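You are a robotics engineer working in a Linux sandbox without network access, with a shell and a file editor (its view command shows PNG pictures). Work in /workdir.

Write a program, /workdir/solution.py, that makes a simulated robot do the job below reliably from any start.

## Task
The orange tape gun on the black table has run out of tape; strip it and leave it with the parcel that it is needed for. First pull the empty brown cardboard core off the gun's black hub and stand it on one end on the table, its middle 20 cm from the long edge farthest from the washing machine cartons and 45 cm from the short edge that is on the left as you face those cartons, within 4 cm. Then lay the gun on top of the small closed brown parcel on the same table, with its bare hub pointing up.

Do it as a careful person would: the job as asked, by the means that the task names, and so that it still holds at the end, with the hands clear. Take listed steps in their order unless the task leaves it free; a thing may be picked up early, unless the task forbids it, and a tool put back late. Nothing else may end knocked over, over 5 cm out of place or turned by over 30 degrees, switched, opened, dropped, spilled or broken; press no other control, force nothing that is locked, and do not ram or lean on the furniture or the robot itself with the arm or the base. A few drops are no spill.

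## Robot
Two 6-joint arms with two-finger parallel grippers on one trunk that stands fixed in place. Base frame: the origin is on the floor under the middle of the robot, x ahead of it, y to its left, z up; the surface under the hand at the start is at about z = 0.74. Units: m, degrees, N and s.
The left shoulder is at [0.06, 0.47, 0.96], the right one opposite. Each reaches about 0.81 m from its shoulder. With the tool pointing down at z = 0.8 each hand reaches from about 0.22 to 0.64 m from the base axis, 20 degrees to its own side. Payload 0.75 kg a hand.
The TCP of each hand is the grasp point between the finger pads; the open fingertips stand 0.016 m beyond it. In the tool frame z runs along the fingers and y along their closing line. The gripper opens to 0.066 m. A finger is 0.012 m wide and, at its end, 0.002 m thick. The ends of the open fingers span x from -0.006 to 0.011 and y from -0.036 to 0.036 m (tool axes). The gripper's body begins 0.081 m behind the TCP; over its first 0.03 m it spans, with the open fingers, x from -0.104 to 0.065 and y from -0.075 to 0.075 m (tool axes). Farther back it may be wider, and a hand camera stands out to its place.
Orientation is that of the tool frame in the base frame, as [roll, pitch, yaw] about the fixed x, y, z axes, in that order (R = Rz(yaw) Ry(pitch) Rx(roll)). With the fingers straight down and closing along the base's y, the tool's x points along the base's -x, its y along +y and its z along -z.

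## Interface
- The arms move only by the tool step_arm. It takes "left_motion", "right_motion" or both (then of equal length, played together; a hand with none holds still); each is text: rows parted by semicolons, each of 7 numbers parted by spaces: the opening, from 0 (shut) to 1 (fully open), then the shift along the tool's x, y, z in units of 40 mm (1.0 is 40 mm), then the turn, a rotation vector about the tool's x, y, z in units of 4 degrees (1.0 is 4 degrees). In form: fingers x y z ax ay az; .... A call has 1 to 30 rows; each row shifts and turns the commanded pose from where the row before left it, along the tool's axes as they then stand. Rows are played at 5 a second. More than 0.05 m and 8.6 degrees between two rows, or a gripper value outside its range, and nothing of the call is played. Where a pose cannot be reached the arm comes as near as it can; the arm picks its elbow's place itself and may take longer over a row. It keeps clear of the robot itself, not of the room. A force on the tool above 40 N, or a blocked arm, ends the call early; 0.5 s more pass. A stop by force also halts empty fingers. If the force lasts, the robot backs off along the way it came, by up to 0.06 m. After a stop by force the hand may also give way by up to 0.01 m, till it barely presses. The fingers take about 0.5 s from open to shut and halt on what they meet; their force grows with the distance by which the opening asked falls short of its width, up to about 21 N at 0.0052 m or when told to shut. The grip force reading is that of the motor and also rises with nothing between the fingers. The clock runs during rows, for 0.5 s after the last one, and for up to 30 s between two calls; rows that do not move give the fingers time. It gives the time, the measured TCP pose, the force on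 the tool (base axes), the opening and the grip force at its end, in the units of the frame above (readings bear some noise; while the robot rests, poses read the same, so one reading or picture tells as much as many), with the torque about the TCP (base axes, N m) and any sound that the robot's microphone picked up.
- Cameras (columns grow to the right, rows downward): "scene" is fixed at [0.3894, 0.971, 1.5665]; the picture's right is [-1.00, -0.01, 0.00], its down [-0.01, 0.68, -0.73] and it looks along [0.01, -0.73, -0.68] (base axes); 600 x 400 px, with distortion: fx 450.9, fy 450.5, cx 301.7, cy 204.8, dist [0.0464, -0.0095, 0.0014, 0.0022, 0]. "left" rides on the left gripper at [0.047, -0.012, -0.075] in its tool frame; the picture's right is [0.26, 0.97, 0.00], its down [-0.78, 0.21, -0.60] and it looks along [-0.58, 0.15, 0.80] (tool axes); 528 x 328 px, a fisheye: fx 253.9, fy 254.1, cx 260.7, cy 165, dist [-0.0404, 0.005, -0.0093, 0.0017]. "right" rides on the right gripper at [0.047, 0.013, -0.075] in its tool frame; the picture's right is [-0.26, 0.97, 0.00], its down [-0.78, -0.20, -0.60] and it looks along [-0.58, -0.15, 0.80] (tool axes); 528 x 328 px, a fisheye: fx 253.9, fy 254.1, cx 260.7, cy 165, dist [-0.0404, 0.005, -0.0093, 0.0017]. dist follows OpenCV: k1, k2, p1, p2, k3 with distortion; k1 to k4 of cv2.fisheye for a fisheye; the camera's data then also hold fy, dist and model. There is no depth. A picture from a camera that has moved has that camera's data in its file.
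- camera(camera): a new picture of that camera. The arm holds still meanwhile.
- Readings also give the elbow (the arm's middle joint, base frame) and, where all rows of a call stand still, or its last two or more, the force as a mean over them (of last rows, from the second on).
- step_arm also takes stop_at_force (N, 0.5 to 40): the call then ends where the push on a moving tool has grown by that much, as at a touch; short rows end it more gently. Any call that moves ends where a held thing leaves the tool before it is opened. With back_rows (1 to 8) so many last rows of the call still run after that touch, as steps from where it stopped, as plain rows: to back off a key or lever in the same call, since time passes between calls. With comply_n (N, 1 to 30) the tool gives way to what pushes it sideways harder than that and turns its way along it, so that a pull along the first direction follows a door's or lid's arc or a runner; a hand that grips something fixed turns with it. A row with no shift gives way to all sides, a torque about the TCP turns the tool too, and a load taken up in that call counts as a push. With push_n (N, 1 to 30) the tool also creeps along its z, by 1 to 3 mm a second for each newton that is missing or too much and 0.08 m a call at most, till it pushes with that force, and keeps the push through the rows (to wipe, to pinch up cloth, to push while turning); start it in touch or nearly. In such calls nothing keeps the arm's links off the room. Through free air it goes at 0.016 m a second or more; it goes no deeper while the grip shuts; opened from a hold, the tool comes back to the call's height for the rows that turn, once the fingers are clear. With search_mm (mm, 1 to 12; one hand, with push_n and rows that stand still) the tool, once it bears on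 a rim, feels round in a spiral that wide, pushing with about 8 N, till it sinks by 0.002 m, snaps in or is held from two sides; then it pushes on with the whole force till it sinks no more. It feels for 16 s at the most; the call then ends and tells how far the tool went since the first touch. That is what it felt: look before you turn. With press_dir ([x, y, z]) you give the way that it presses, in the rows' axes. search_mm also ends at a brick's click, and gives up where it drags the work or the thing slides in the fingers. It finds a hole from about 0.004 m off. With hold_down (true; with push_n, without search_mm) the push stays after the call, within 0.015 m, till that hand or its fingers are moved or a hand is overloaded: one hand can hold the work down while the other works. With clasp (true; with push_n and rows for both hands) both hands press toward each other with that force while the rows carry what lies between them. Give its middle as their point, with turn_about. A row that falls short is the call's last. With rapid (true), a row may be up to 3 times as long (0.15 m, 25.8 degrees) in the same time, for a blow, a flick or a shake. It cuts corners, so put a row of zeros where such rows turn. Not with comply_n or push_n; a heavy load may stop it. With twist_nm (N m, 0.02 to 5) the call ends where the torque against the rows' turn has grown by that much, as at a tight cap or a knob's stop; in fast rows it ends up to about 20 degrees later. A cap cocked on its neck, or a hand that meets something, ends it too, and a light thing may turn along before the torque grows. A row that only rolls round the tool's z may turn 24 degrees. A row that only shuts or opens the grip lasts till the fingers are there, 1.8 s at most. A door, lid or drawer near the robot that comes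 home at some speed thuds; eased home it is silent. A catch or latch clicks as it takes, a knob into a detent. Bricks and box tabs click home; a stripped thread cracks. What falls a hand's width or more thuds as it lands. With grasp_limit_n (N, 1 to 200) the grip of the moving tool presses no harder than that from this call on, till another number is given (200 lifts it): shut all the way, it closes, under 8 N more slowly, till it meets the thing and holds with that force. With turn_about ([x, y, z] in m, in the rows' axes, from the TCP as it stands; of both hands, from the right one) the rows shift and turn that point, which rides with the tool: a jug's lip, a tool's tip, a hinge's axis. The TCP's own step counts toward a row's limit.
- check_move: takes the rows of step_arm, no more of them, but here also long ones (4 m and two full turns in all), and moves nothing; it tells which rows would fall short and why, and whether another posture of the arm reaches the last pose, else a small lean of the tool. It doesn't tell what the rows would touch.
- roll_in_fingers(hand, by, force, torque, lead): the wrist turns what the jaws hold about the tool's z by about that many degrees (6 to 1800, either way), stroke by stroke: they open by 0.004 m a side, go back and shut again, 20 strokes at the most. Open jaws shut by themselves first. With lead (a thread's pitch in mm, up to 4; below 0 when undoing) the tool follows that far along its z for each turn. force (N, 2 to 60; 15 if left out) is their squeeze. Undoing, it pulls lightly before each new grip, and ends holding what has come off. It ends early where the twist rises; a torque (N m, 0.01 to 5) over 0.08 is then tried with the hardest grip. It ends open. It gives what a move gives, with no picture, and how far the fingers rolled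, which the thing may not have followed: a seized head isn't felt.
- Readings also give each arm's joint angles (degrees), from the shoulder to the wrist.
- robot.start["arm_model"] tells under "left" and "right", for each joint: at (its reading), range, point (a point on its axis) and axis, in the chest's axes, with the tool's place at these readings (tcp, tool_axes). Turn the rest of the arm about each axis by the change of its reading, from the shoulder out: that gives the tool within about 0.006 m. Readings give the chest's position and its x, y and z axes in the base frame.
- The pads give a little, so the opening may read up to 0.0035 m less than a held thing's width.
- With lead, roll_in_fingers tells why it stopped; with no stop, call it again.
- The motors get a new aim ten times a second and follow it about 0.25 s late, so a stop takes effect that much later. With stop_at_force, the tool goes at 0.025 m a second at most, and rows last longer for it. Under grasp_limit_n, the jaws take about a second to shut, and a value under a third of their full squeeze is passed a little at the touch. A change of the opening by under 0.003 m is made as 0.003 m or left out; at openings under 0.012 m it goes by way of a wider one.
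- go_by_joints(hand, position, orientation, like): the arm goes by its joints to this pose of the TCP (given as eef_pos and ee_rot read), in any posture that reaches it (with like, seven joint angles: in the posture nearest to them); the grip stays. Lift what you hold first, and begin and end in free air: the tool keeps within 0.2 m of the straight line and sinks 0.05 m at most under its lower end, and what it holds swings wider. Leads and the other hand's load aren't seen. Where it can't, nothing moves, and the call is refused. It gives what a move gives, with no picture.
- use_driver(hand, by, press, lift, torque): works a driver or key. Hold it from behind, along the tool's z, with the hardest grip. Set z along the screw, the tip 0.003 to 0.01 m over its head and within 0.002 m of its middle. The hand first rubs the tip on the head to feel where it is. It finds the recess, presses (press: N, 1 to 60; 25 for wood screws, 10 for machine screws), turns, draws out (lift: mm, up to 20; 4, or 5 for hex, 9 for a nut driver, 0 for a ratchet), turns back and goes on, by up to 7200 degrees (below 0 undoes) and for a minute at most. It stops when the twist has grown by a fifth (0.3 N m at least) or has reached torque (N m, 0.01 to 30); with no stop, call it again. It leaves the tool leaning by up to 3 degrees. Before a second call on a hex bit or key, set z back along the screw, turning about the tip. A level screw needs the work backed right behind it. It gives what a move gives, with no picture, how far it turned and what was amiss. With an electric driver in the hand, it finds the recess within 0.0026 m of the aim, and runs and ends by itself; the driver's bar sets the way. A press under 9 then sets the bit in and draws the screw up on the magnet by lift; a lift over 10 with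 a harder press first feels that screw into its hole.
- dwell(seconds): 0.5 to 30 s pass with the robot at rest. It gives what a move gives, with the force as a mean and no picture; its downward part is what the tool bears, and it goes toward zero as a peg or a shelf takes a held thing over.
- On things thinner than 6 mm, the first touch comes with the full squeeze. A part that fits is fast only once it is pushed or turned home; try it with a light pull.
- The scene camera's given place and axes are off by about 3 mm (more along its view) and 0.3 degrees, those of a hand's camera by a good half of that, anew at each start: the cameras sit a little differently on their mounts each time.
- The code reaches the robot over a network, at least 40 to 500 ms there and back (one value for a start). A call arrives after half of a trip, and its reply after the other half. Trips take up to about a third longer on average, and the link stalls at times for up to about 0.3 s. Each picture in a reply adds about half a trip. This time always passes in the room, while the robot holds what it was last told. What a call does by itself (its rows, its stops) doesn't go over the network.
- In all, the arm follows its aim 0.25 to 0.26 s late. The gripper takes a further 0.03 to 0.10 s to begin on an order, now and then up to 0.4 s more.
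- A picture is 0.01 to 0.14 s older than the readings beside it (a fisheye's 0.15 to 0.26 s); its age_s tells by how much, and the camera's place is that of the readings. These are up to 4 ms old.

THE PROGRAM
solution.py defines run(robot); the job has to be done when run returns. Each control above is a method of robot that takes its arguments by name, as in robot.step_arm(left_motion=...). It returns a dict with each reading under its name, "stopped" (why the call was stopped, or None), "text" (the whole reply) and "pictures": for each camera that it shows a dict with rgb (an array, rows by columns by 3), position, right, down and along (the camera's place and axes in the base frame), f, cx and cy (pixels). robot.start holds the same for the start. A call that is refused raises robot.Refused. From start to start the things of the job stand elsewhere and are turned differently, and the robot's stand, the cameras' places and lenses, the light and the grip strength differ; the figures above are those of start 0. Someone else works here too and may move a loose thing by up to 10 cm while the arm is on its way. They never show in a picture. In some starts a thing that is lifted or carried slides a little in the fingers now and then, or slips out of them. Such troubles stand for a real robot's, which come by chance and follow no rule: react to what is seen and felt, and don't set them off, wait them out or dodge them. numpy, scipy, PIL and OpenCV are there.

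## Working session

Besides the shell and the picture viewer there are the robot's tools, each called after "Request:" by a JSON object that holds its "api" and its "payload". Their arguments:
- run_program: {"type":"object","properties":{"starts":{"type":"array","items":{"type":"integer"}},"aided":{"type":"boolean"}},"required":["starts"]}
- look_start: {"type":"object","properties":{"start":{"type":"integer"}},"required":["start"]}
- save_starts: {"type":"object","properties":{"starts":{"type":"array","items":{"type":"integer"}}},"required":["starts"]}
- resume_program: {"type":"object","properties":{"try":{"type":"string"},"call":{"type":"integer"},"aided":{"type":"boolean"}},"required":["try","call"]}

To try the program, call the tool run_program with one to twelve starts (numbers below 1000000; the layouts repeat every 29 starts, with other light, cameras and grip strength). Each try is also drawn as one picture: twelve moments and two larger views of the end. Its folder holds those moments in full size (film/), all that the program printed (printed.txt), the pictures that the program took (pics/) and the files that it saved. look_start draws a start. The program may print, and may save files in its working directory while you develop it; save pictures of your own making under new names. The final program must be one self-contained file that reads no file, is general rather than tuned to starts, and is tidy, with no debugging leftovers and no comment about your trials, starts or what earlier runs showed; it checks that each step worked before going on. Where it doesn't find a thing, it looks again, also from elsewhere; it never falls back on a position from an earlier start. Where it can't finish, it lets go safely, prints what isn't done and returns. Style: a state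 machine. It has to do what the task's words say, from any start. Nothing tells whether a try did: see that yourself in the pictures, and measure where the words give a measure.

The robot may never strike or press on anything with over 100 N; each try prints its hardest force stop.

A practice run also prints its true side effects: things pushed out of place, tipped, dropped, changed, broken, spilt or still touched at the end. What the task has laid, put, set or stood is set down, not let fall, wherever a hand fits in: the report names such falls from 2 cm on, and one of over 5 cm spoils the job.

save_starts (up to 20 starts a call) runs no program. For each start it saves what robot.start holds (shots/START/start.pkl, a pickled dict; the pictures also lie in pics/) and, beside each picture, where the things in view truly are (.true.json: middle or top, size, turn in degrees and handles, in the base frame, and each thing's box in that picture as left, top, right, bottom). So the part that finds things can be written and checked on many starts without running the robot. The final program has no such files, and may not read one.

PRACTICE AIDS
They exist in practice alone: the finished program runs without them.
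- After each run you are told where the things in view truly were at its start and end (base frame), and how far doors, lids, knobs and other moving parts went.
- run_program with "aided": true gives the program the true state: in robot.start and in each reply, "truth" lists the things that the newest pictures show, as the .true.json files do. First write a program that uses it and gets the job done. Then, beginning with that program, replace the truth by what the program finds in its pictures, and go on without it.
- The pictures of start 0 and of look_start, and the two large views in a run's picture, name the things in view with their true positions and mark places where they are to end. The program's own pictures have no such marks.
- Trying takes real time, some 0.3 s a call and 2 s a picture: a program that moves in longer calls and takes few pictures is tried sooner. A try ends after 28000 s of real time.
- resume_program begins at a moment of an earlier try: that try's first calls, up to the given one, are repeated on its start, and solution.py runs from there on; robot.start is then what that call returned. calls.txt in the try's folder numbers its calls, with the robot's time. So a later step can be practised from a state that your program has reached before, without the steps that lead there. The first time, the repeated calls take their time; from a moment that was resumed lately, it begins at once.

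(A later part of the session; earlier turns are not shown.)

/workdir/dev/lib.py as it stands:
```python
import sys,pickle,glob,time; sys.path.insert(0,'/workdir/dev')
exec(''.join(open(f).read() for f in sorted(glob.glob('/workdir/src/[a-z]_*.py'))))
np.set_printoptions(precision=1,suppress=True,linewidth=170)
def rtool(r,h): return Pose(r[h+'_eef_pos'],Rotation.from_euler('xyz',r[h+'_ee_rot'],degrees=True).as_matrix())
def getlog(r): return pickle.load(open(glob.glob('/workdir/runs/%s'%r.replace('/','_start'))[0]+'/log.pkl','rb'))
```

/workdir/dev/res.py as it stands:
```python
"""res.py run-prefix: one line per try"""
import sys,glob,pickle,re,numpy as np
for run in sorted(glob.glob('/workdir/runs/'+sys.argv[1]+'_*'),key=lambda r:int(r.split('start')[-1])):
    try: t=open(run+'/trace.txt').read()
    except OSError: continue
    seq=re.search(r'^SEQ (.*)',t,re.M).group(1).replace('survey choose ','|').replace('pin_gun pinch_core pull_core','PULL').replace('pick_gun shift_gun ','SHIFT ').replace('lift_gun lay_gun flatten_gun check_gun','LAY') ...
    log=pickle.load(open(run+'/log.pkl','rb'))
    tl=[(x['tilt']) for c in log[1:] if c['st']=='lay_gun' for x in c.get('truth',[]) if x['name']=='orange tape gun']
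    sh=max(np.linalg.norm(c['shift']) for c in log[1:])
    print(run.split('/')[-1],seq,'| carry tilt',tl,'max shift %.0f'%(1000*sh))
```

Request:
{"api": "run_program", "payload": {"starts": [5,10,14,19,6,13], "aided": true}}

```text
start 5: the program ran to its end; ended at 240 s after 108 calls; force stops 0; side effects: none; picture: runs/020_start5/film.png
truly, at the start (base frame, m): empty tape core middle [0.447, -0.077, 0.783], turned 60.0 degrees; packing table top [0.555, 0.05, 0.74], turned -90.0 degrees; orange tape gun middle [0.537, -0.116, 0.782], turned -90.0 degrees; parcel middle [0.726, 0.201, 0.8], turned -16.0 degrees; orange gun brake knob middle [0.447, -0.078, 0.823], turned to 0.0 degrees (shut 0.0, open 180.0); orange gun hub middle [0.447, -0.079, 0.777], turned to -0.0 degrees (shut 0.0, open 360.0); orange gun wiper middle [0.446, -0.196, 0.782], turned to 0.0 degrees (shut -20.0, open 50.0); orange gun roller middle [0.511, -0.176, 0.782], turned to -0.0 degrees (shut 0.0, open 360.0); orange gun tape guide middle [0.538, -0.158, 0.786], turned to -0.2 degrees (shut 0.0, open 38.0); clear tape roll middle [0.468, -0.312, 0.776], turned -165.0 degrees; third clear tape length middle [0.447, -0.366, 0.776], turned to 0.0 degrees (shut 0.0, open 140.0)
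truly, at the end (base frame, m): empty tape core middle [0.351, 0.197, 0.776], turned 117.0 degrees; packing table top [0.555, 0.05, 0.74], turned -90.0 degrees; orange tape gun middle [0.717, 0.243, 0.902], turned -11.0 degrees; parcel middle [0.726, 0.201, 0.8], turned -16.0 degrees; clear tape roll middle [0.468, -0.312, 0.776], turned -165.0 degrees; third clear tape length middle [0.447, -0.366, 0.776], turned to 0.0 degrees (shut 0.0, open 140.0); fourth clear tape length middle [0.468, -0.37, 0.776], turned to 0.0 degrees (shut 0.0, open 140.0); orange gun hub spring middle [0.635, 0.185, 0.898], slid to -0.0 (shut 0.0, open 0.004)
truly, parts that move: orange gun brake knob turns from 0 (shut) to 180 (open) degrees: 0 at the start, 0 to 0 on the way, 0 at the end; orange gun hub turns from 0 (shut) to 360 (open) degrees: -0 at the start, -0 to 0.5 on the way, 0.5 at the end; orange gun wiper turns from -20 (shut) to 50 (open) degrees: 0 at the start, 0 to 0 on the way, -0 at the end; orange gun roller turns from 0 (shut) to 360 (open) degrees: -0 at the start, -0.1 to -0 on the way, -0.1 at the end; orange gun tape guide turns from 0 (shut) to 38 (open) degrees: -0.2 at the start, -0.2 to -0.2 on the way, -0.2 at the end; third clear tape length turns from 0 (shut) to 140 (open) degrees: 0 at the start, 0 to 0 on the way, 0 at the end; fourth clear tape length turns from 0 (shut) to 140 (open) degrees: 0 at the start, 0 to 0 on the way, 0 at the end; orange gun hub spring slides from 0 (shut) to 4 (open) mm: 1.6 at the start, -0 to 3.4 on the way, -0 at the end
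Setback in pull_core: stopped in row 3 (left hand): the held thing left the tool; the commanded pose is now the measured one
Done: the core stands on its place and the gun lies on the parcel.

start 10: the program ran to its end; ended at 464 s after 184 calls; force stops 0; side effects: none; picture: runs/020_start10/film.png
truly, at the start (base frame, m): empty tape core middle [0.447, -0.077, 0.783], turned 60.0 degrees; packing table top [0.555, 0.05, 0.74], turned -90.0 degrees; orange tape gun middle [0.537, -0.116, 0.782], turned -90.0 degrees; parcel middle [0.713, 0.143, 0.8], turned 107.0 degrees; orange gun brake knob middle [0.447, -0.078, 0.823], turned to 0.0 degrees (shut 0.0, open 180.0); orange gun hub middle [0.447, -0.079, 0.777], turned to -0.0 degrees (shut 0.0, open 360.0); orange gun wiper middle [0.446, -0.196, 0.782], turned to 0.0 degrees (shut -20.0, open 50.0); orange gun roller middle [0.511, -0.176, 0.782], turned to -0.0 degrees (shut 0.0, open 360.0); orange gun tape guide middle [0.538, -0.158, 0.786], turned to -0.2 degrees (shut 0.0, open 38.0); clear tape roll middle [0.468, -0.312, 0.776], turned -165.0 degrees; clear tape end middle [0.523, -0.295, 0.776], turned to 0.0 degrees (shut 0.0, open 140.0)
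truly, at the end (base frame, m): empty tape core middle [0.347, 0.2, 0.776], turned 42.0 degrees; orange tape gun middle [0.697, 0.181, 0.902], turned -15.0 degrees; parcel middle [0.713, 0.143, 0.8], turned 107.0 degrees; clear tape roll middle [0.468, -0.312, 0.776], turned -165.0 degrees; clear tape end middle [0.523, -0.295, 0.776], turned to 0.0 degrees (shut 0.0, open 140.0); eighth clear tape length middle [0.525, -0.316, 0.776], turned to 0.0 degrees (shut 0.0, open 140.0); orange gun hub spring middle [0.61, 0.126, 0.898], slid to -0.0 (shut 0.0, open 0.004); orange gun brake knob middle [0.638, 0.104, 0.942], turned to 0.0 degrees (shut 0.0, open 180.0)
truly, parts that move: orange gun brake knob turns from 0 (shut) to 180 (open) degrees: 0 at the start, 0 to 0 on the way, 0 at the end; orange gun hub turns from 0 (shut) to 360 (open) degrees: -0 at the start, -0.3 to 7.3 on the way, 6.5 at the end; orange gun wiper turns from -20 (shut) to 50 (open) degrees: 0 at the start, 0 to 0 on the way, -0 at the end; orange gun roller turns from 0 (shut) to 360 (open) degrees: -0 at the start, -0.2 to -0 on the way, -0.2 at the end; orange gun tape guide turns from 0 (shut) to 38 (open) degrees: -0.2 at the start, -0.2 to -0.2 on the way, -0.2 at the end; clear tape end turns from 0 (shut) to 140 (open) degrees: 0 at the start, 0 to 0 on the way, 0 at the end; eighth clear tape length turns from 0 (shut) to 140 (open) degrees: 0 at the start, 0 to 0 on the way, 0 at the end; orange gun hub spring slides from 0 (shut) to 4 (open) mm: 1.6 at the start, -0 to 3.1 on the way, -0 at the end
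Setback in pull_core: stopped in row 4 (left hand): the held thing left the tool; the commanded pose is now the measured one
Setback in pull_core: stopped in row 3 (left hand): the held thing left the tool; the commanded pose is now the measured one
Done: the core stands on its place and the gun lies on the parcel.

start 14: the program ran to its end; ended at 240 s after 104 calls; force stops 0; side effects: spent core was dropped, not set down; picture: runs/020_start14/film.png
truly, at the start (base frame, m): empty tape core middle [0.447, -0.077, 0.783], turned 60.0 degrees; packing table top [0.555, 0.05, 0.74], turned -90.0 degrees; orange tape gun middle [0.537, -0.116, 0.782], turned -90.0 degrees; parcel middle [0.699, 0.148, 0.8], turned -24.0 degrees; orange gun brake knob middle [0.447, -0.078, 0.823], turned to 0.0 degrees (shut 0.0, open 180.0); orange gun hub middle [0.447, -0.079, 0.777], turned to -0.0 degrees (shut 0.0, open 360.0); orange gun wiper middle [0.446, -0.196, 0.782], turned to 0.0 degrees (shut -20.0, open 50.0); orange gun roller middle [0.511, -0.176, 0.782], turned to -0.0 degrees (shut 0.0, open 360.0); orange gun tape guide middle [0.538, -0.158, 0.786], turned to -0.2 degrees (shut 0.0, open 38.0); clear tape roll middle [0.468, -0.312, 0.776], turned -165.0 degrees; sixth clear tape length middle [0.507, -0.354, 0.776], turned to 0.0 degrees (shut 0.0, open 140.0); fifth clear tape length middle [0.489, -0.365, 0.776], turned to -0.0 degrees (shut 0.0, open 140.0)
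truly, at the end (base frame, m): empty tape core middle [0.352, 0.208, 0.776], turned 95.0 degrees; packing table top [0.555, 0.05, 0.74], turned -90.0 degrees; orange tape gun middle [0.68, 0.174, 0.902], turned -18.0 degrees; parcel middle [0.699, 0.148, 0.8], turned -24.0 degrees; clear tape roll middle [0.468, -0.312, 0.776], turned -165.0 degrees; fifth clear tape length middle [0.489, -0.365, 0.776], turned to -0.0 degrees (shut 0.0, open 140.0); sixth clear tape length middle [0.507, -0.354, 0.776], turned to 0.0 degrees (shut 0.0, open 140.0); orange gun hub spring middle [0.592, 0.126, 0.898], slid to -0.0 (shut 0.0, open 0.004); orange gun brake knob middle [0.616, 0.1, 0.942], turned to 0.0 degrees (shut 0.0, open 180.0); orange gun hub middle [0.617, 0.1, 0.897], turned to 2.2 degrees (shut 0.0, open 360.0)
truly, parts that move: orange gun brake knob turns from 0 (shut) to 180 (open) degrees: 0 at the start, 0 to 0 on the way, 0 at the end; orange gun hub turns from 0 (shut) to 360 (open) degrees: -0 at the start, -0 to 2.5 on the way, 2.2 at the end; orange gun wiper turns from -20 (shut) to 50 (open) degrees: 0 at the start, 0 to 0 on the way, 0 at the end; orange gun roller turns from 0 (shut) to 360 (open) degrees: -0 at the start, -0.1 to -0 on the way, -0.1 at the end; orange gun tape guide turns from 0 (shut) to 38 (open) degrees: -0.2 at the start, -0.2 to -0.2 on the way, -0.2 at the end; sixth clear tape length turns from 0 (shut) to 140 (open) degrees: 0 at the start, 0 to 0 on the way, 0 at the end; fifth clear tape length turns from 0 (shut) to 140 (open) degrees: -0 at the start, -0 to -0 on the way, -0 at the end; orange gun hub spring slides from 0 (shut) to 4 (open) mm: 1.6 at the start, -0 to 2.5 on the way, -0 at the end
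Setback in stand_core: stopped in row 6 (left hand): the held thing left the tool; the commanded pose is now the measured one
Done: the core stands on its place and the gun lies on the parcel.

start 19: the program ran to its end; ended at 284 s after 114 calls; force stops 0; side effects: spent core was dropped, not set down; picture: runs/020_start19/film.png
truly, at the start (base frame, m): empty tape core middle [0.497, -0.227, 0.783], turned 60.0 degrees; packing table top [0.605, -0.1, 0.74], turned -90.0 degrees; orange tape gun middle [0.587, -0.266, 0.782], turned -90.0 degrees; parcel middle [0.706, 0.178, 0.8], turned 140.0 degrees; orange gun brake knob middle [0.497, -0.228, 0.823], turned to 0.0 degrees (shut 0.0, open 180.0); orange gun hub middle [0.497, -0.229, 0.777], turned to -0.0 degrees (shut 0.0, open 360.0); orange gun wiper middle [0.496, -0.346, 0.782], turned to 0.0 degrees (shut -20.0, open 50.0)
truly, at the end (base frame, m): empty tape core middle [0.403, 0.045, 0.776], turned 81.0 degrees; packing table top [0.605, -0.1, 0.74], turned -90.0 degrees; orange tape gun middle [0.676, 0.214, 0.902], turned -13.0 degrees; parcel middle [0.706, 0.178, 0.8], turned 140.0 degrees; orange gun hub spring middle [0.593, 0.159, 0.898], slid to -0.0 (shut 0.0, open 0.004); orange gun brake knob middle [0.619, 0.134, 0.942], turned to 0.0 degrees (shut 0.0, open 180.0); orange gun hub middle [0.619, 0.134, 0.897], turned to -0.3 degrees (shut 0.0, open 360.0)
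truly, parts that move: orange gun brake knob turns from 0 (shut) to 180 (open) degrees: 0 at the start, 0 to 0 on the way, 0 at the end; orange gun hub turns from 0 (shut) to 360 (open) degrees: -0 at the start, -0.5 to -0 on the way, -0.3 at the end; orange gun wiper turns from -20 (shut) to 50 (open) degrees: 0 at the start, 0 to 0 on the way, 0 at the end; orange gun roller turns from 0 (shut) to 360 (open) degrees: -0 at the start, -0.1 to -0 on the way, -0.1 at the end; orange gun tape guide turns from 0 (shut) to 38 (open) degrees: -0.2 at the start, -0.2 to -0.2 on the way, -0.2 at the end; sixth clear tape length turns from 0 (shut) to 140 (open) degrees: 0 at the start, 0 to 0 on the way, 0 at the end; orange gun hub spring slides from 0 (shut) to 4 (open) mm: 1.6 at the start, -0 to 3.4 on the way, -0 at the end
Setback in stand_core: stopped in row 8 (left hand): the held thing left the tool; the commanded pose is now the measured one
Done: the core stands on its place and the gun lies on the parcel.

start 6: the program ran to its end; ended at 220 s after 99 calls; force stops 0; side effects: none; picture: runs/020_start6/film.png
truly, at the start (base frame, m): empty tape core middle [0.397, -0.227, 0.783], turned 60.0 degrees; packing table top [0.505, -0.1, 0.74], turned -90.0 degrees; orange tape gun middle [0.487, -0.266, 0.782], turned -90.0 degrees; parcel middle [0.602, 0.019, 0.8], turned -12.0 degrees; orange gun brake knob middle [0.397, -0.228, 0.823], turned to 0.0 degrees (shut 0.0, open 180.0); orange gun hub middle [0.397, -0.229, 0.777], turned to -0.0 degrees (shut 0.0, open 360.0); orange gun wiper middle [0.396, -0.346, 0.782], turned to 0.0 degrees (shut -20.0, open 50.0); orange gun roller middle [0.461, -0.326, 0.782], turned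 to -0.0 degrees (shut 0.0, open 360.0); orange gun tape guide middle [0.488, -0.308, 0.786], turned to -0.2 degrees (shut 0.0, open 38.0); clear tape roll middle [0.418, -0.462, 0.776], turned -165.0 degrees
truly, at the end (base frame, m): empty tape core middle [0.298, 0.054, 0.776], turned 40.0 degrees; packing table top [0.505, -0.1, 0.74], turned -90.0 degrees; orange tape gun middle [0.605, 0.052, 0.902], turned -32.0 degrees; parcel middle [0.602, 0.019, 0.8], turned -12.0 degrees; orange gun hub spring middle [0.507, 0.026, 0.898], slid to -0.0 (shut 0.0, open 0.004); orange gun brake knob middle [0.525, -0.005, 0.942], turned to 0.0 degrees (shut 0.0, open 180.0); orange gun hub middle [0.525, -0.005, 0.897], turned to 2.4 degrees (shut 0.0, open 360.0); clear tape roll middle [0.418, -0.462, 0.776], turned -165.0 degrees; orange gun wiper middle [0.625, -0.068, 0.902], turned to -0.0 degrees (shut -20.0, open 50.0)
truly, parts that move: orange gun brake knob turns from 0 (shut) to 180 (open) degrees: 0 at the start, 0 to 0 on the way, 0 at the end; orange gun hub turns from 0 (shut) to 360 (open) degrees: -0 at the start, -0.4 to 2.9 on the way, 2.4 at the end; orange gun wiper turns from -20 (shut) to 50 (open) degrees: 0 at the start, -0.1 to 0.2 on the way, -0 at the end; orange gun roller turns from 0 (shut) to 360 (open) degrees: -0 at the start, -0 to 0.1 on the way, -0 at the end; orange gun tape guide turns from 0 (shut) to 38 (open) degrees: -0.2 at the start, -0.2 to -0.2 on the way, -0.2 at the end; orange gun hub spring slides from 0 (shut) to 4 (open) mm: 1.6 at the start, -0 to 1.6 on the way, -0 at the end; first clear tape length turns from 0 (shut) to 140 (open) degrees: -0 at the start, -0 to -0 on the way, -0 at the end
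Done: the core stands on its place and the gun lies on the parcel.

start 13: the program ran to its end; ended at 250 s after 110 calls; force stops 3, the hardest at 40 N; side effects: none; picture: runs/020_start13/film.png
truly, at the start (base frame, m): empty tape core middle [0.547, -0.127, 0.783], turned 60.0 degrees; packing table top [0.655, 0.0, 0.74], turned -90.0 degrees; orange tape gun middle [0.637, -0.166, 0.782], turned -90.0 degrees; parcel middle [0.675, 0.108, 0.8], turned 177.0 degrees; orange gun brake knob middle [0.547, -0.128, 0.823], turned to 0.0 degrees (shut 0.0, open 180.0); orange gun hub middle [0.547, -0.129, 0.777], turned to -0.0 degrees (shut 0.0, open 360.0); orange gun wiper middle [0.546, -0.247, 0.782], turned to 0.0 degrees (shut -20.0, open 50.0); orange gun roller middle [0.611, -0.226, 0.782], turned to -0.0 degrees (shut 0.0, open 360.0); orange gun tape guide middle [0.638, -0.208, 0.786], turned to -0.2 degrees (shut 0.0, open 38.0); clear tape roll middle [0.568, -0.362, 0.776], turned -165.0 degrees
truly, at the end (base frame, m): empty tape core middle [0.448, 0.151, 0.776], turned 77.0 degrees; packing table top [0.655, 0.0, 0.74], turned -90.0 degrees; orange tape gun middle [0.671, 0.138, 0.902], turned -4.0 degrees; parcel middle [0.675, 0.108, 0.8], turned 177.0 degrees; orange gun hub spring middle [0.594, 0.063, 0.898], slid to -0.0 (shut 0.0, open 0.004)
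truly, parts that move: orange gun brake knob turns from 0 (shut) to 180 (open) degrees: 0 at the start, 0 to 0 on the way, 0 at the end; orange gun hub turns from 0 (shut) to 360 (open) degrees: -0 at the start, -5.5 to 17.3 on the way, 14.6 at the end; orange gun wiper turns from -20 (shut) to 50 (open) degrees: 0 at the start, 0 to 0 on the way, -0 at the end; orange gun roller turns from 0 (shut) to 360 (open) degrees: -0 at the start, -0.2 to -0 on the way, -0.2 at the end; orange gun tape guide turns from 0 (shut) to 38 (open) degrees: -0.2 at the start, -0.2 to -0.2 on the way, -0.2 at the end; first clear tape length turns from 0 (shut) to 140 (open) degrees: -0 at the start, -0 to -0 on the way, -0 at the end; orange gun hub spring slides from 0 (shut) to 4 (open) mm: -0 at the start, -0 to -0 on the way, -0 at the end
Setback in lay_gun: stopped in row 11 (left hand): the force on the tool passed its limit at 40 N (the readings are from after the stop); the commanded pose is now the measured one
Setback in lay_gun: stopped in row 7 (left hand): the force on the tool passed its limit at 40 N (the readings are from after the stop); the commanded pose is now the measured one
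Setback in lay_gun: stopped in row 6 (left hand): the force on the tool passed its limit at 40 N (the readings are from after the stop); the commanded pose is now the measured one
Done: the core stands on its place and the gun lies on the parcel.
```

```bash
cd /workdir; python3 dev/res.py 020; f(){ sed -n '/== pull_core/,/== lift_gun/p' runs/$1/trace.txt | grep -v "locate \(gun\|roll\|parcel\)\|plan_\|cpu\|spot_risk" | sed "s/('gun'.*//" | cut -c1-150; }; f 020_start14; echo; f 020_start19
```

```text
020_start5 |SHIFT |PULL! survey search choose pick_core stand_core |LAY |finish | carry tilt [3] max shift 14
020_start6 |SHIFT |PULL stand_core |LAY |finish | carry tilt [2] max shift 21
020_start10 |SHIFT |PULL! survey search choose PULL! survey search choose PULL stand_core |LAY |finish | carry tilt [4] max shift 11
020_start13 |draw_gun |SHIFT |PULL stand_core |lift_gun lay_gun! lay_gun! lay_gun! lay_gun flatten_gun check_gun |finish | carry tilt [6] max shift 26
020_start14 |SHIFT |PULL stand_core! survey search choose pick_core stand_core |LAY |finish | carry tilt [23] max shift 9
020_start19 |SHIFT |PULL stand_core! survey search choose pick_core stand_core |LAY |finish | carry tilt [3] max shift 10
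== pull_core t98 call 34 shift [0.9 7.4 1.7]
     hold left 0.0032 [306.5  31.6 835.5] F [  0.9  -3.7 -12.8]
     hold left 0.0032 [306.4  31.6 849.2] F [  1.8  -0.6 -11.5]
     hold left 0.0032 [307.   30.4 862.7] F [  0.4   2.9 -11.1]
     hold left 0.0032 [307.   30.6 876.5] F [  2.6   2.1 -10.4]
     hold left 0.0032 [303.8  27.5 894. ] F [ 0.3  2.7 -8.7]
     hold left 0.0032 [306.4  29.9 908.7] F [-1.   0.9 -9.1]
     hold left 0.0032 [307.1  30.5 923. ] F [ 0.1  1.9 -7.8]
     hold left 0.0032 [303.9  29.1 929.6] F [ 0.3  1.5 -8.4]
     set_opening right (0,) w 0.0 [367.4 -85.7 840.9] F [-7.1 -6.8 20.2]
== stand_core t112 call 44 shift [0.9 7.4 1.7]
   STOP 122.9 stopped in row 6 (left hand): the held thing left the tool; the commanded pose is now the measured one
   SETBACK stopped in row 6 (left hand): the held thing left the tool; the commanded pose is now the measured one
== recover t123 call 47 shift [0.9 7.4 1.7]
== clear_hands t123 call 47 shift [0.9 7.4 1.7]
     set_opening left (0.022,) w 0.022 [308.2 195.6 877.5] F [-0.5  0.1 -1.7]
== survey t126 call 49 shift [0.9 7.4 1.7]
  pic 12 scene t130 ('core', [0.394, 0.189, 0.776], 99.0, 0) 
== search t130 call 51 shift [0.9 7.4 1.7]
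  pic 13 left t138 ('core', [0.394, 0.189, 0.776], 99.0, 0) 
      locate_tube core [393.6 189.3 743.3] yaw -60 tilt 1.2 m0.98 s0.65 c0.70 ok
== choose t138 call 53 shift [0.9 7.4 1.7]
== pick_core t145 call 54 shift [0.9 7.4 1.7]
  pic 14 left t148 ('core', [0.394, 0.189, 0.776], 99.0, 0) 
      track core [392.9 184.8 741.9] yaw -135 tilt 1.0 m0.92 s0.72 c0.00 ok
  pic 15 scene t148 ('core', [0.394, 0.189, 0.776], 99.0, 0) 
      relocate core [393.1 185.4 741.7] yaw -60 tilt 0.0 m1.00 s1.00 c0.00 ok
  pic 16 left t151 ('core', [0.394, 0.189, 0.776], 99.0, 0) 
      track core [391.6 183.4 741.9] yaw -135 tilt 0.8 m0.89 s0.57 c0.00 ok
     lower left [1.1 1.2 0.5] F [ 2.2 -1.4  4.2] q [-47.  28.  99.   3.  50.  -4.]
     set_opening left (0,) w 0.0034 [366.7 152.2 812.1] F [ 2.9 -2.7  7.5]
     hold left 0.0034 [366.7 152.2 812.1] F [ 2.9 -2.7  7.5]
     hold left 0.0036 [368.  151.9 847.8] F [-1.7  1.3 -8.6]
== stand_core t158 call 63 shift [0.9 7.4 1.7]
  pic 17 scene t160 ('core', [0.348, 0.207, 0.798], 94.0, 0) 
  pic 18 left t160 ('core', [0.347, 0.207, 0.798], 94.0, 0) 
      inhand m0.86 s0.40 [0.9 2.  1.6] [-0.7  0.7  0. ]
     hold left 0.0034 [316.5 171.1 823.4] F [ 0.6 -2.   5.1]
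     lower left [1.8 0.9 1.2] F [ 1.6  2.3 11.4] q [-50.  21. 111.   2.  44.  -1.]
     sink left () w 0.0034 [320.8 170.6 814.2] F [-2.2  4.9 24.3]
     hold left 0.0034 [320.8 170.6 814.2] F [-2.2  4.9 24.3]
     set_opening left (0.024,) w 0.0245 [321.1 170.8 814.5] F [-2.1  0.4  0.3]
== survey t171 call 72 shift [0.9 7.4 1.7]
  pic 19 scene t174 ('core', [0.352, 0.208, 0.776], 95.0, 0) 
      relocate core [351.4 204.9 741.7] yaw 0 tilt 0.0 m1.00 s1.00 c0.00 ok
== choose t174 call 74 shift [0.9 7.4 1.7]
== lift_gun t174 call 74 shift [0.9 7.4 1.7]

== pull_core t113 call 37 shift [3.2 2.2 2. ]
     hold left 0.0032 [289.3 -10.4 835.5] F [  0.5  -1.2 -12.5]
     hold left 0.0032 [289.4 -11.  849.9] F [  0.6   0.6 -12. ]
     hold left 0.0032 [289.2 -12.1 864.3] F [  0.6   2.3 -10.3]
     hold left 0.0032 [289.7 -12.8 877. ] F [  1.6  -0.5 -10.9]
     hold left 0.0032 [287.7 -14.9 897.5] F [ 0.8 -0.7 -8.6]
     hold left 0.0032 [288.9 -12.7 912.3] F [ 1.5 -3.9 -6.6]
     hold left 0.0032 [288.3 -11.9 925.9] F [ 0.2  0.3 -8.3]
     hold left 0.0032 [288.8 -14.2 932.6] F [-9.5 21.3 -4.3]
     set_opening right (0,) w 0.0 [ 327.8 -152.   844.3] F [-4.  -4.1 19.4]
== stand_core t128 call 47 shift [3.2 2.2 2. ]
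   STOP 140.4 stopped in row 8 (left hand): the held thing left the tool; the commanded pose is now the measured one
   SETBACK stopped in row 8 (left hand): the held thing left the tool; the commanded pose is now the measured one
== recover t140 call 50 shift [3.2 2.2 2. ]
== clear_hands t140 call 50 shift [3.2 2.2 2. ]
     set_opening left (0.022,) w 0.0221 [393.8  81.  902. ] F [ 4.3 -2.8  0.3]
== survey t144 call 52 shift [3.2 2.2 2. ]
  pic 12 scene t150 ('core', [0.406, 0.04, 0.776], 83.0, 0) 
== search t150 call 54 shift [3.2 2.2 2. ]
  pic 13 right t159 ('core', [0.406, 0.04, 0.776], 83.0, 0) 
      locate_tube core [ 524.1 -474.4  779.6] yaw 92 tilt 102.3 m0.83 s0.10 c0.23 BAD
  pic 14 left t165 ('core', [0.406, 0.04, 0.776], 83.0, 0) 
      locate_tube core [854.4 337.2 853.4] yaw -111 tilt 73.9 m0.29 s0.11 c0.67 BAD
  pic 15 left t172 ('core', [0.406, 0.04, 0.776], 83.0, 0) 
      locate_tube core [407.   34.1 746.5] yaw 120 tilt 1.4 m0.72 s0.61 c0.85 ok
== choose t172 call 61 shift [3.2 2.2 2. ]
== pick_core t181 call 62 shift [3.2 2.2 2. ]
  pic 16 left t186 ('core', [0.406, 0.04, 0.776], 83.0, 0) 
      track core [407.3  40.2 741.3] yaw 120 tilt 1.2 m0.90 s0.66 c0.00 ok
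  pic 17 scene t186 ('core', [0.406, 0.04, 0.776], 83.0, 0) 
      relocate core [402.7  41.  742. ] yaw 120 tilt 0.0 m0.88 s0.88 c0.00 ok
  pic 18 left t189 ('core', [0.406, 0.04, 0.776], 83.0, 0) 
      track core [406.5  40.5 739.4] yaw 120 tilt 1.2 m0.81 s0.43 c0.00 ok
     lower left [-0.1 -0.5  0.2] F [ 2.7 -1.9  5. ] q [-50.  41.  76.  -1.  63. -79.]
     set_opening left (0,) w 0.0034 [388.8  77.9 808.1] F [-1.1  2.8  4. ]
     hold left 0.0034 [388.8  77.9 808.1] F [-1.1  2.8  4. ]
     hold left 0.0034 [389.8  76.6 843.9] F [ 2.1  0.5 -7.9]
== stand_core t196 call 71 shift [3.2 2.2 2. ]
  pic 19 scene t198 ('core', [0.402, 0.046, 0.803], 82.0, 0) 
  pic 20 left t198 ('core', [0.402, 0.046, 0.803], 82.0, 0) 
      inhand m0.81 s0.34 [-1.2 -2.  -1.1] [ 1.6 -0.2 -0. ]
     hold left 0.0034 [383.7  85.  824. ] F [-0.8 -0.4  3.6]
     lower left [ 0.9 -2.1  0.9] F [-10.5  12.7   2.6] q [-50.  40.  77.  -1.  63. -79.]
     sink left () w 0.0034 [384.4  81.6 809.4] F [ 2.6 -2.7 21.5]
     hold left 0.0034 [384.4  81.6 809.4] F [ 2.6 -2.7 21.5]
     set_opening left (0.024,) w 0.0244 [384.6  81.7 809.5] F [ 2.2 -3.2  0.2]
== survey t209 call 81 shift [3.2 2.2 2. ]
  pic 21 scene t214 ('core', [0.403, 0.045, 0.776], 81.0, 0) 
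      relocate core [400.4  45.3 742. ] yaw 0 tilt 0.0 m1.00 s1.00 c0.00 ok
== choose t214 call 83 shift [3.2 2.2 2. ]
== lift_gun t214 call 83 shift [3.2 2.2 2. ]
```

```bash
cd /workdir; f(){ sed -n '/== pull_core/,/== lift_gun/p' runs/$1/trace.txt | grep -v "locate \(gun\|roll\|parcel\)\|plan_\|cpu\|spot_risk" | sed "s/('gun'.*//" | cut -c1-130; }; f 019_start5 | tail -32; echo; f 020_start5; echo; f 020_start10 | grep -v "lower\|set_open" | head -70; cat runs/020_start19/printed.txt
```

```text
   STOP 121.9 stopped in row 7 (left hand): the held thing left the tool; the commanded pose is now the measured one
   SETBACK stopped in row 7 (left hand): the held thing left the tool; the commanded pose is now the measured one
== recover t122 call 59 shift [ -7.3 -10.3  -0.2]
== clear_hands t122 call 59 shift [ -7.3 -10.3  -0.2]
     set_opening left (0.022,) w 0.022 [307.4 103.5 957.4] F [ 3.8 -6.2  3. ]
== survey t125 call 61 shift [ -7.3 -10.3  -0.2]
  pic 12 scene t129 ('core', [0.335, 0.096, 0.776], 69.0, 0) 
      locate core [330.1  89.  739.8] yaw -0 tilt 0.0 m0.96 s0.54 c0.47 ok
      locate core* [331.2 189.  782.1] yaw -89 tilt 0.0 m0.95 s0.58 c0.41 ok
== choose t129 call 63 shift [ -7.3 -10.3  -0.2]
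== pick_core t129 call 63 shift [ -7.3 -10.3  -0.2]
  pic 13 left t138 ('core', [0.335, 0.096, 0.776], 69.0, 0) 
      locate core [333.   94.  740.9] yaw 0 tilt 0.5 m1.00 s0.81 c0.35 ok
  pic 14 scene t138 ('core', [0.335, 0.096, 0.776], 69.0, 0) 
      relocate core [330.8  89.1 739.8] yaw -0 tilt 0.0 m0.88 s0.50 c0.00 ok
  pic 15 left t141 ('core', [0.335, 0.096, 0.776], 69.0, 0) 
      track core [333.4  95.2 739.4] yaw 0 tilt 0.2 m1.00 s0.58 c0.00 ok
     lower left [-0.3 -0.7  0.3] F [-0.1 -0.8  5.2] q [-48.  30.  94.  -2.  55. -17.]
     set_opening left (0,) w 0.0035 [356.9 127.3 818.4] F [ 2.9 -4.2  7.3]
     hold left 0.0035 [356.9 127.3 818.4] F [ 2.9 -4.2  7.3]
     hold left 0.0035 [357.1 126.1 839.5] F [-1.  -0.4 -9.3]
== stand_core t146 call 72 shift [ -7.3 -10.3  -0.2]
  pic 16 scene t149 ('core', [0.351, 0.202, 0.799], 70.0, 1) 
     hold left 0.0035 [370.8 231.3 831.7] F [ 2.2 -1.2  5.4]
     lower left [0.1 0.3 0.4] F [ 1.4 -1.4  6.2] q [-36.  22. 110.  -3.  48.  -4.]
     set_opening left (0.024,) w 0.0245 [371.6 232.2 818.3] F [-1.6 -0.1  0.4]
== survey t155 call 79 shift [ -7.3 -10.3  -0.2]
  pic 17 scene t158 ('core', [0.349, 0.2, 0.776], 69.0, 0) 
      locate core [344.  194.7 739.8] yaw 0 tilt 0.0 m0.99 s0.79 c0.69 ok
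      locate core* [345.8 156.9 782.1] yaw 90 tilt 0.0 m0.00 s0.00 c0.52 BAD
== choose t158 call 81 shift [ -7.3 -10.3  -0.2]
== lift_gun t158 call 81 shift [ -7.3 -10.3  -0.2]

== pull_core t98 call 37 shift [ -6.9 -12.3  -2.2]
     hold left 0.0031 [292.   48.9 832.5] F [  2.9  -4.7 -13.6]
     hold left 0.0031 [292.1  48.1 845.8] F [  4.9  -7.9 -10.2]
     hold left 0.0031 [292.9  46.9 861.2] F [  2.1   1.7 -11.7]
     hold left 0.0032 [292.9  46.  874.4] F [  2.3   2.1 -10.7]
     hold left 0.0031 [291.5  43.7 892.3] F [ 1.1 -0.5 -9. ]
     hold left 0.0031 [291.   45.3 906.5] F [  0.4  -1.4 -10. ]
   STOP 107.1 stopped in row 3 (left hand): the held thing left the tool; the commanded pose is now the measured one
   SETBACK stopped in row 3 (left hand): the held thing left the tool; the commanded pose is now the measured one
== recover t107 call 44 shift [ -6.9 -12.3  -2.2]
== clear_hands t107 call 44 shift [ -6.9 -12.3  -2.2]
     set_opening left (0.022,) w 0.022 [293.1  45.  921.2] F [-1.3  1.8 -0.3]
     set_opening right (0.022,) w 0.02 [373.1 -64.8 848. ] F [-4.6 -3.8 23.5]
== survey t114 call 48 shift [ -6.9 -12.3  -2.2]
  pic 12 scene t121 ('core', [0.313, 0.016, 0.833], 69.0, 18) 
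== search t121 call 51 shift [ -6.9 -12.3  -2.2]
  pic 13 left t126 ('core', [0.313, 0.016, 0.833], 69.0, 18) 
      locate_tube core [758.  577.4 837.7] yaw 5 tilt 74.1 m0.27 s0.15 c0.13 BAD
  pic 14 left t132 ('core', [0.313, 0.016, 0.833], 69.0, 18) 
      locate_tube core [747.4 580.4 833.2] yaw 30 tilt 113.8 m0.45 s0.31 c0.62 BAD
  pic 15 left t138 ('core', [0.313, 0.016, 0.833], 69.0, 18) 
      locate_tube core [316.8   9.8 801.2] yaw -180 tilt 16.4 m0.93 s0.62 c0.88 ok
== choose t138 call 58 shift [ -6.9 -12.3  -2.2]
== pick_core t146 call 59 shift [ -6.9 -12.3  -2.2]
  pic 16 left t152 ('core', [0.313, 0.016, 0.833], 69.0, 18) 
      track core [318.4  14.6 798.2] yaw 151 tilt 17.4 m0.85 s0.69 c0.00 ok
  pic 17 scene t152 ('core', [0.313, 0.016, 0.833], 69.0, 18) 
  pic 18 left t155 ('core', [0.313, 0.016, 0.833], 69.0, 18) 
      track core [319.7  18.6 797.3] yaw 151 tilt 17.9 m0.85 s0.57 c0.00 ok
     lower left [-0.5 -0.6 -0. ] F [-0.6 -0.6  5.8] q [-72.  31.  88.  19.  60.  38.]
     set_opening left (0,) w 0.0035 [262.9  30.3 854.2] F [-2.4  2.8  4.4]
     hold left 0.0035 [262.9  30.3 854.2] F [-2.4  2.8  4.4]
     hold left 0.0035 [256.9  28.4 886.3] F [-0.1 -0.6 -9.6]
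== stand_core t161 call 68 shift [ -6.9 -12.3  -2.2]
  pic 19 scene t168 ('core', [0.348, 0.198, 0.793], 117.0, 1) 
  pic 20 left t168 ('core', [0.348, 0.198, 0.793], 117.0, 1) 
      inhand m0.85 s0.38 [-0.9 -1.1 -0.3] [ 0.3 -0.5  0. ]
     hold left 0.0035 [312.9 179.9 819.8] F [ 2.  -1.7  6.9]
     lower left [-0.6 -0.6  2. ] F [-7.6  5.  12.5] q [-48.  21. 112.  -2.  46.  24.]
     sink left () w 0.0035 [313.3 177.6 810.5] F [-4.4  3.7 27.9]
     hold left 0.0035 [313.3 177.6 810.5] F [-4.4  3.7 27.9]
     set_opening left (0.024,) w 0.0245 [313.4 177.6 810.8] F [-1.2  1.1  0.4]
== survey t178 call 79 shift [ -6.9 -12.3  -2.2]
  pic 21 scene t181 ('core', [0.351, 0.197, 0.776], 117.0, 0) 
      relocate core [346.6 190.  737.8] yaw 0 tilt 0.0 m0.98 s0.72 c0.00 ok
== choose t181 call 81 shift [ -6.9 -12.3  -2.2]
== lift_gun t181 call 81 shift [ -6.9 -12.3  -2.2]

== pull_core t108 call 35 shift [ 5.6 -0.9 -1.1]
     hold left 0.0032 [309.   -0.4 833.2] F [ -1.    2.4 -12.6]
   STOP 111.0 stopped in row 4 (left hand): the held thing left the tool; the commanded pose is now the measured one
   SETBACK stopped in row 4 (left hand): the held thing left the tool; the commanded pose is now the measured one
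== recover t111 call 37 shift [ 5.6 -0.9 -1.1]
== clear_hands t111 call 37 shift [ 5.6 -0.9 -1.1]
== survey t118 call 41 shift [ 5.6 -0.9 -1.1]
  pic 12 scene t129 ('core', [0.307, -0.047, 0.787], 69.0, 0) 
== search t129 call 45 shift [ 5.6 -0.9 -1.1]
  pic 13 right t138 ('core', [0.307, -0.047, 0.787], 69.0, 0) 
      locate_tube core [625.9 608.1 801.7] yaw -1 tilt 38.7 m0.40 s0.11 c0.71 BAD
  pic 14 left t146 ('core', [0.307, -0.047, 0.787], 69.0, 0) 
      locate_tube core [783.3 609.3 827.5] yaw -120 tilt 56.3 m0.25 s0.19 c0.72 BAD
  pic 15 left t152 ('core', [0.307, -0.047, 0.787], 69.0, 0) 
      locate_tube core [802.4 338.9 856.2] yaw 110 tilt 81.5 m0.50 s0.14 c0.66 BAD
  pic 16 left t156 ('core', [0.307, -0.047, 0.787], 69.0, 0) 
      locate_tube core [ 443.9 -279.   758. ] yaw -59 tilt 16.3 m0.72 s0.13 c0.61 BAD
  pic 17 left t160 ('core', [0.307, -0.047, 0.787], 69.0, 0) 
      locate_tube core [ 764.  -167.4  761.1] yaw -15 tilt 74.2 m0.40 s0.12 c0.46 BAD
  pic 18 left t167 ('core', [0.307, -0.047, 0.787], 69.0, 0) 
      locate_tube core [685.5 -35.  755.1] yaw -110 tilt 56.5 m0.68 s0.10 c0.41 BAD
  pic 19 right t172 ('core', [0.307, -0.047, 0.787], 69.0, 0) 
      locate_tube core [ 800.  -384.6  851.5] yaw 91 tilt 86.5 m0.43 s0.29 c0.52 BAD
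  pic 20 right t179 ('core', [0.307, -0.047, 0.787], 69.0, 0) 
      locate_tube core [302.8 -45.9 754.4] yaw -60 tilt 1.3 m0.69 s0.59 c0.74 ok
== choose t179 call 63 shift [ 5.6 -0.9 -1.1]
== pin_gun t187 call 64 shift [ 5.6 -0.9 -1.1]
  pic 21 left t194 ('core', [0.307, -0.047, 0.787], 69.0, 0) 
  pic 22 scene t194 ('core', [0.307, -0.047, 0.787], 69.0, 0) 
  pic 23 right t202 ('core', [0.307, -0.047, 0.787], 69.0, 0) 
  pic 24 right t206 ('core', [0.307, -0.047, 0.787], 69.0, 0) 
      track gun [312.  -39.7 738.3] yaw 5 tilt 1.5 m0.67 s0.18 c0.00 ok
     press_down right (15,) w 0.0 [ 356.  -134.5  843.6] F [ 5.1  4.2 19.3]
== pinch_core t216 call 76 shift [ 3.8  0.6 -4.3]
  pic 25 left t216 ('core', [0.308, -0.046, 0.787], 69.0, 0) 
  pic 26 left t216 ('core', [0.308, -0.046, 0.787], 69.0, 0) 
      track core [307.3 -48.9 750. ] yaw 6 tilt 1.9 m0.73 s0.42 c0.00 ok
  pic 27 left t226 ('core', [0.308, -0.046, 0.787], 69.0, 0) 
      track core [304.6 -46.1 750.4] yaw 5 tilt 1.7 m0.72 s0.37 c0.00 ok
     hold left 0.0036 [308.3  -7.4 828.3] F [ 3.4 -8.5  6.9]
== pull_core t232 call 85 shift [ 3.8  0.6 -4.3]
     hold left 0.0036 [307.7  -7.2 835.5] F [  0.3  -2.7 -14.5]
     hold left 0.0036 [308.   -7.7 851.5] F [ 6.7 -9.5 -9.3]
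   STOP 236.7 stopped in row 3 (left hand): the held thing left the tool; the commanded pose is now the measured one
   SETBACK stopped in row 3 (left hand): the held thing left the tool; the commanded pose is now the measured one
== recover t237 call 88 shift [ 3.8  0.6 -4.3]
== clear_hands t237 call 88 shift [ 3.8  0.6 -4.3]
== survey t244 call 92 shift [ 3.8  0.6 -4.3]
  pic 28 scene t257 ('core', [0.311, -0.051, 0.812], 74.0, 0) 
== search t257 call 96 shift [ 3.8  0.6 -4.3]
  pic 29 right t264 ('core', [0.311, -0.051, 0.812], 74.0, 0) 
      locate_tube core [308.  -37.  774.4] yaw -0 tilt 8.9 m0.61 s0.52 c0.83 BAD
  pic 30 left t271 ('core', [0.311, -0.051, 0.812], 74.0, 0) 
      locate_tube core [782.3 614.7 823.4] yaw -145 tilt 66.4 m0.33 s0.22 c0.67 BAD
  pic 31 left t278 ('core', [0.311, -0.051, 0.812], 74.0, 0) 
      locate_tube core [780.  387.3 815.9] yaw 0 tilt 26.8 m0.53 s0.18 c0.70 BAD
  pic 32 left t282 ('core', [0.311, -0.051, 0.812], 74.0, 0) 
      locate_tube core [ 433.9 -252.5  796.3] yaw 119 tilt 46.8 m0.59 s0.26 c0.60 BAD
  pic 33 left t285 ('core', [0.311, -0.051, 0.812], 74.0, 0) 
      locate_tube core [ 767.3 -145.   804.9] yaw 111 tilt 58.3 m0.41 s0.14 c0.46 BAD
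  pic 34 left t292 ('core', [0.311, -0.051, 0.812], 74.0, 0) 
      locate_tube core [664.2 -77.5 739.2] yaw -31 tilt 78.4 m0.54 s0.13 c0.41 BAD
  pic 35 right t297 ('core', [0.311, -0.051, 0.812], 74.0, 0) 
      locate_tube core [ 420.8 -310.9  778. ] yaw 64 tilt 38.1 m0.59 s0.25 c0.56 BAD
  pic 36 right t305 ('core', [0.311, -0.051, 0.812], 74.0, 0) 
      locate_tube core [302.2 -46.7 778.6] yaw 60 tilt 1.8 m0.78 s0.67 c0.88 ok
== choose t305 call 114 shift [ 3.8  0.6 -4.3]
== pin_gun t313 call 115 shift [ 3.8  0.6 -4.3]
  pic 37 left t320 ('core', [0.311, -0.051, 0.812], 74.0, 0) 
  pic 38 scene t320 ('core', [0.311, -0.051, 0.812], 74.0, 0) 
Setback in stand_core: stopped in row 8 (left hand): the held thing left the tool; the commanded pose is now the measured one
Done: the core stands on its place and the gun lies on the parcel.
```

```bash
cd /workdir; python3 dev/t_tube.py 020/10:12,13,15,20,28,29,31 020/19:12,13,15 020/5:12,13
```

```text
020/10 12 scene m0.89 s0.70 c0.78 ok  tilt 1 az 167 0 [27.8  0.4 28.1] 1.4s
020/10 13 right m0.51 s0.12 c0.69 BAD tilt 6 az 71 0 [353.1 604.7  46.6] 2.0s
020/10 15 left m0.35 s0.24 c0.59 BAD tilt 69 az 52 0 [ -7.  602.6  74.4] 2.6s
020/10 20 right m0.76 s0.21 c0.85 BAD tilt 32 az 91 0 [ -95.5 -390.3   71.2] 1.1s
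020/10 28 scene m0.62 s0.54 c0.85 BAD tilt 62 az 3 0 [14.1  1.9 47. ] 1.3s
020/10 29 right m0.68 s0.59 c0.71 ok  tilt 2 az 34 0 [-4.2  3.3  1.4] 1.2s
020/10 31 left m0.84 s0.56 c0.58 ok  tilt 1 az 117 0 [-4.9  2.1 -0.5] 2.3s
020/19 12 scene m0.53 s0.45 c0.58 BAD tilt 37 az 102 0 [-143.1  468.    89.1] 2.1s
020/19 13 right m0.92 s0.09 c0.25 BAD tilt 75 az 86 0 [ 116.6 -483.8    7.1] 1.1s
020/19 15 left m0.72 s0.60 c0.78 ok  tilt 1 az 6 0 [-0.1 -5.8  6.7] 1.1s
020/5 12 scene m0.69 s0.56 c0.88 ok  tilt 17 az 18 18 [-5.6 -1.4 -6.8] 2.5s
020/5 13 left m0.88 s0.12 c0.07 BAD tilt 55 az 85 18 [411.  341.   -7.4] 1.0s
```

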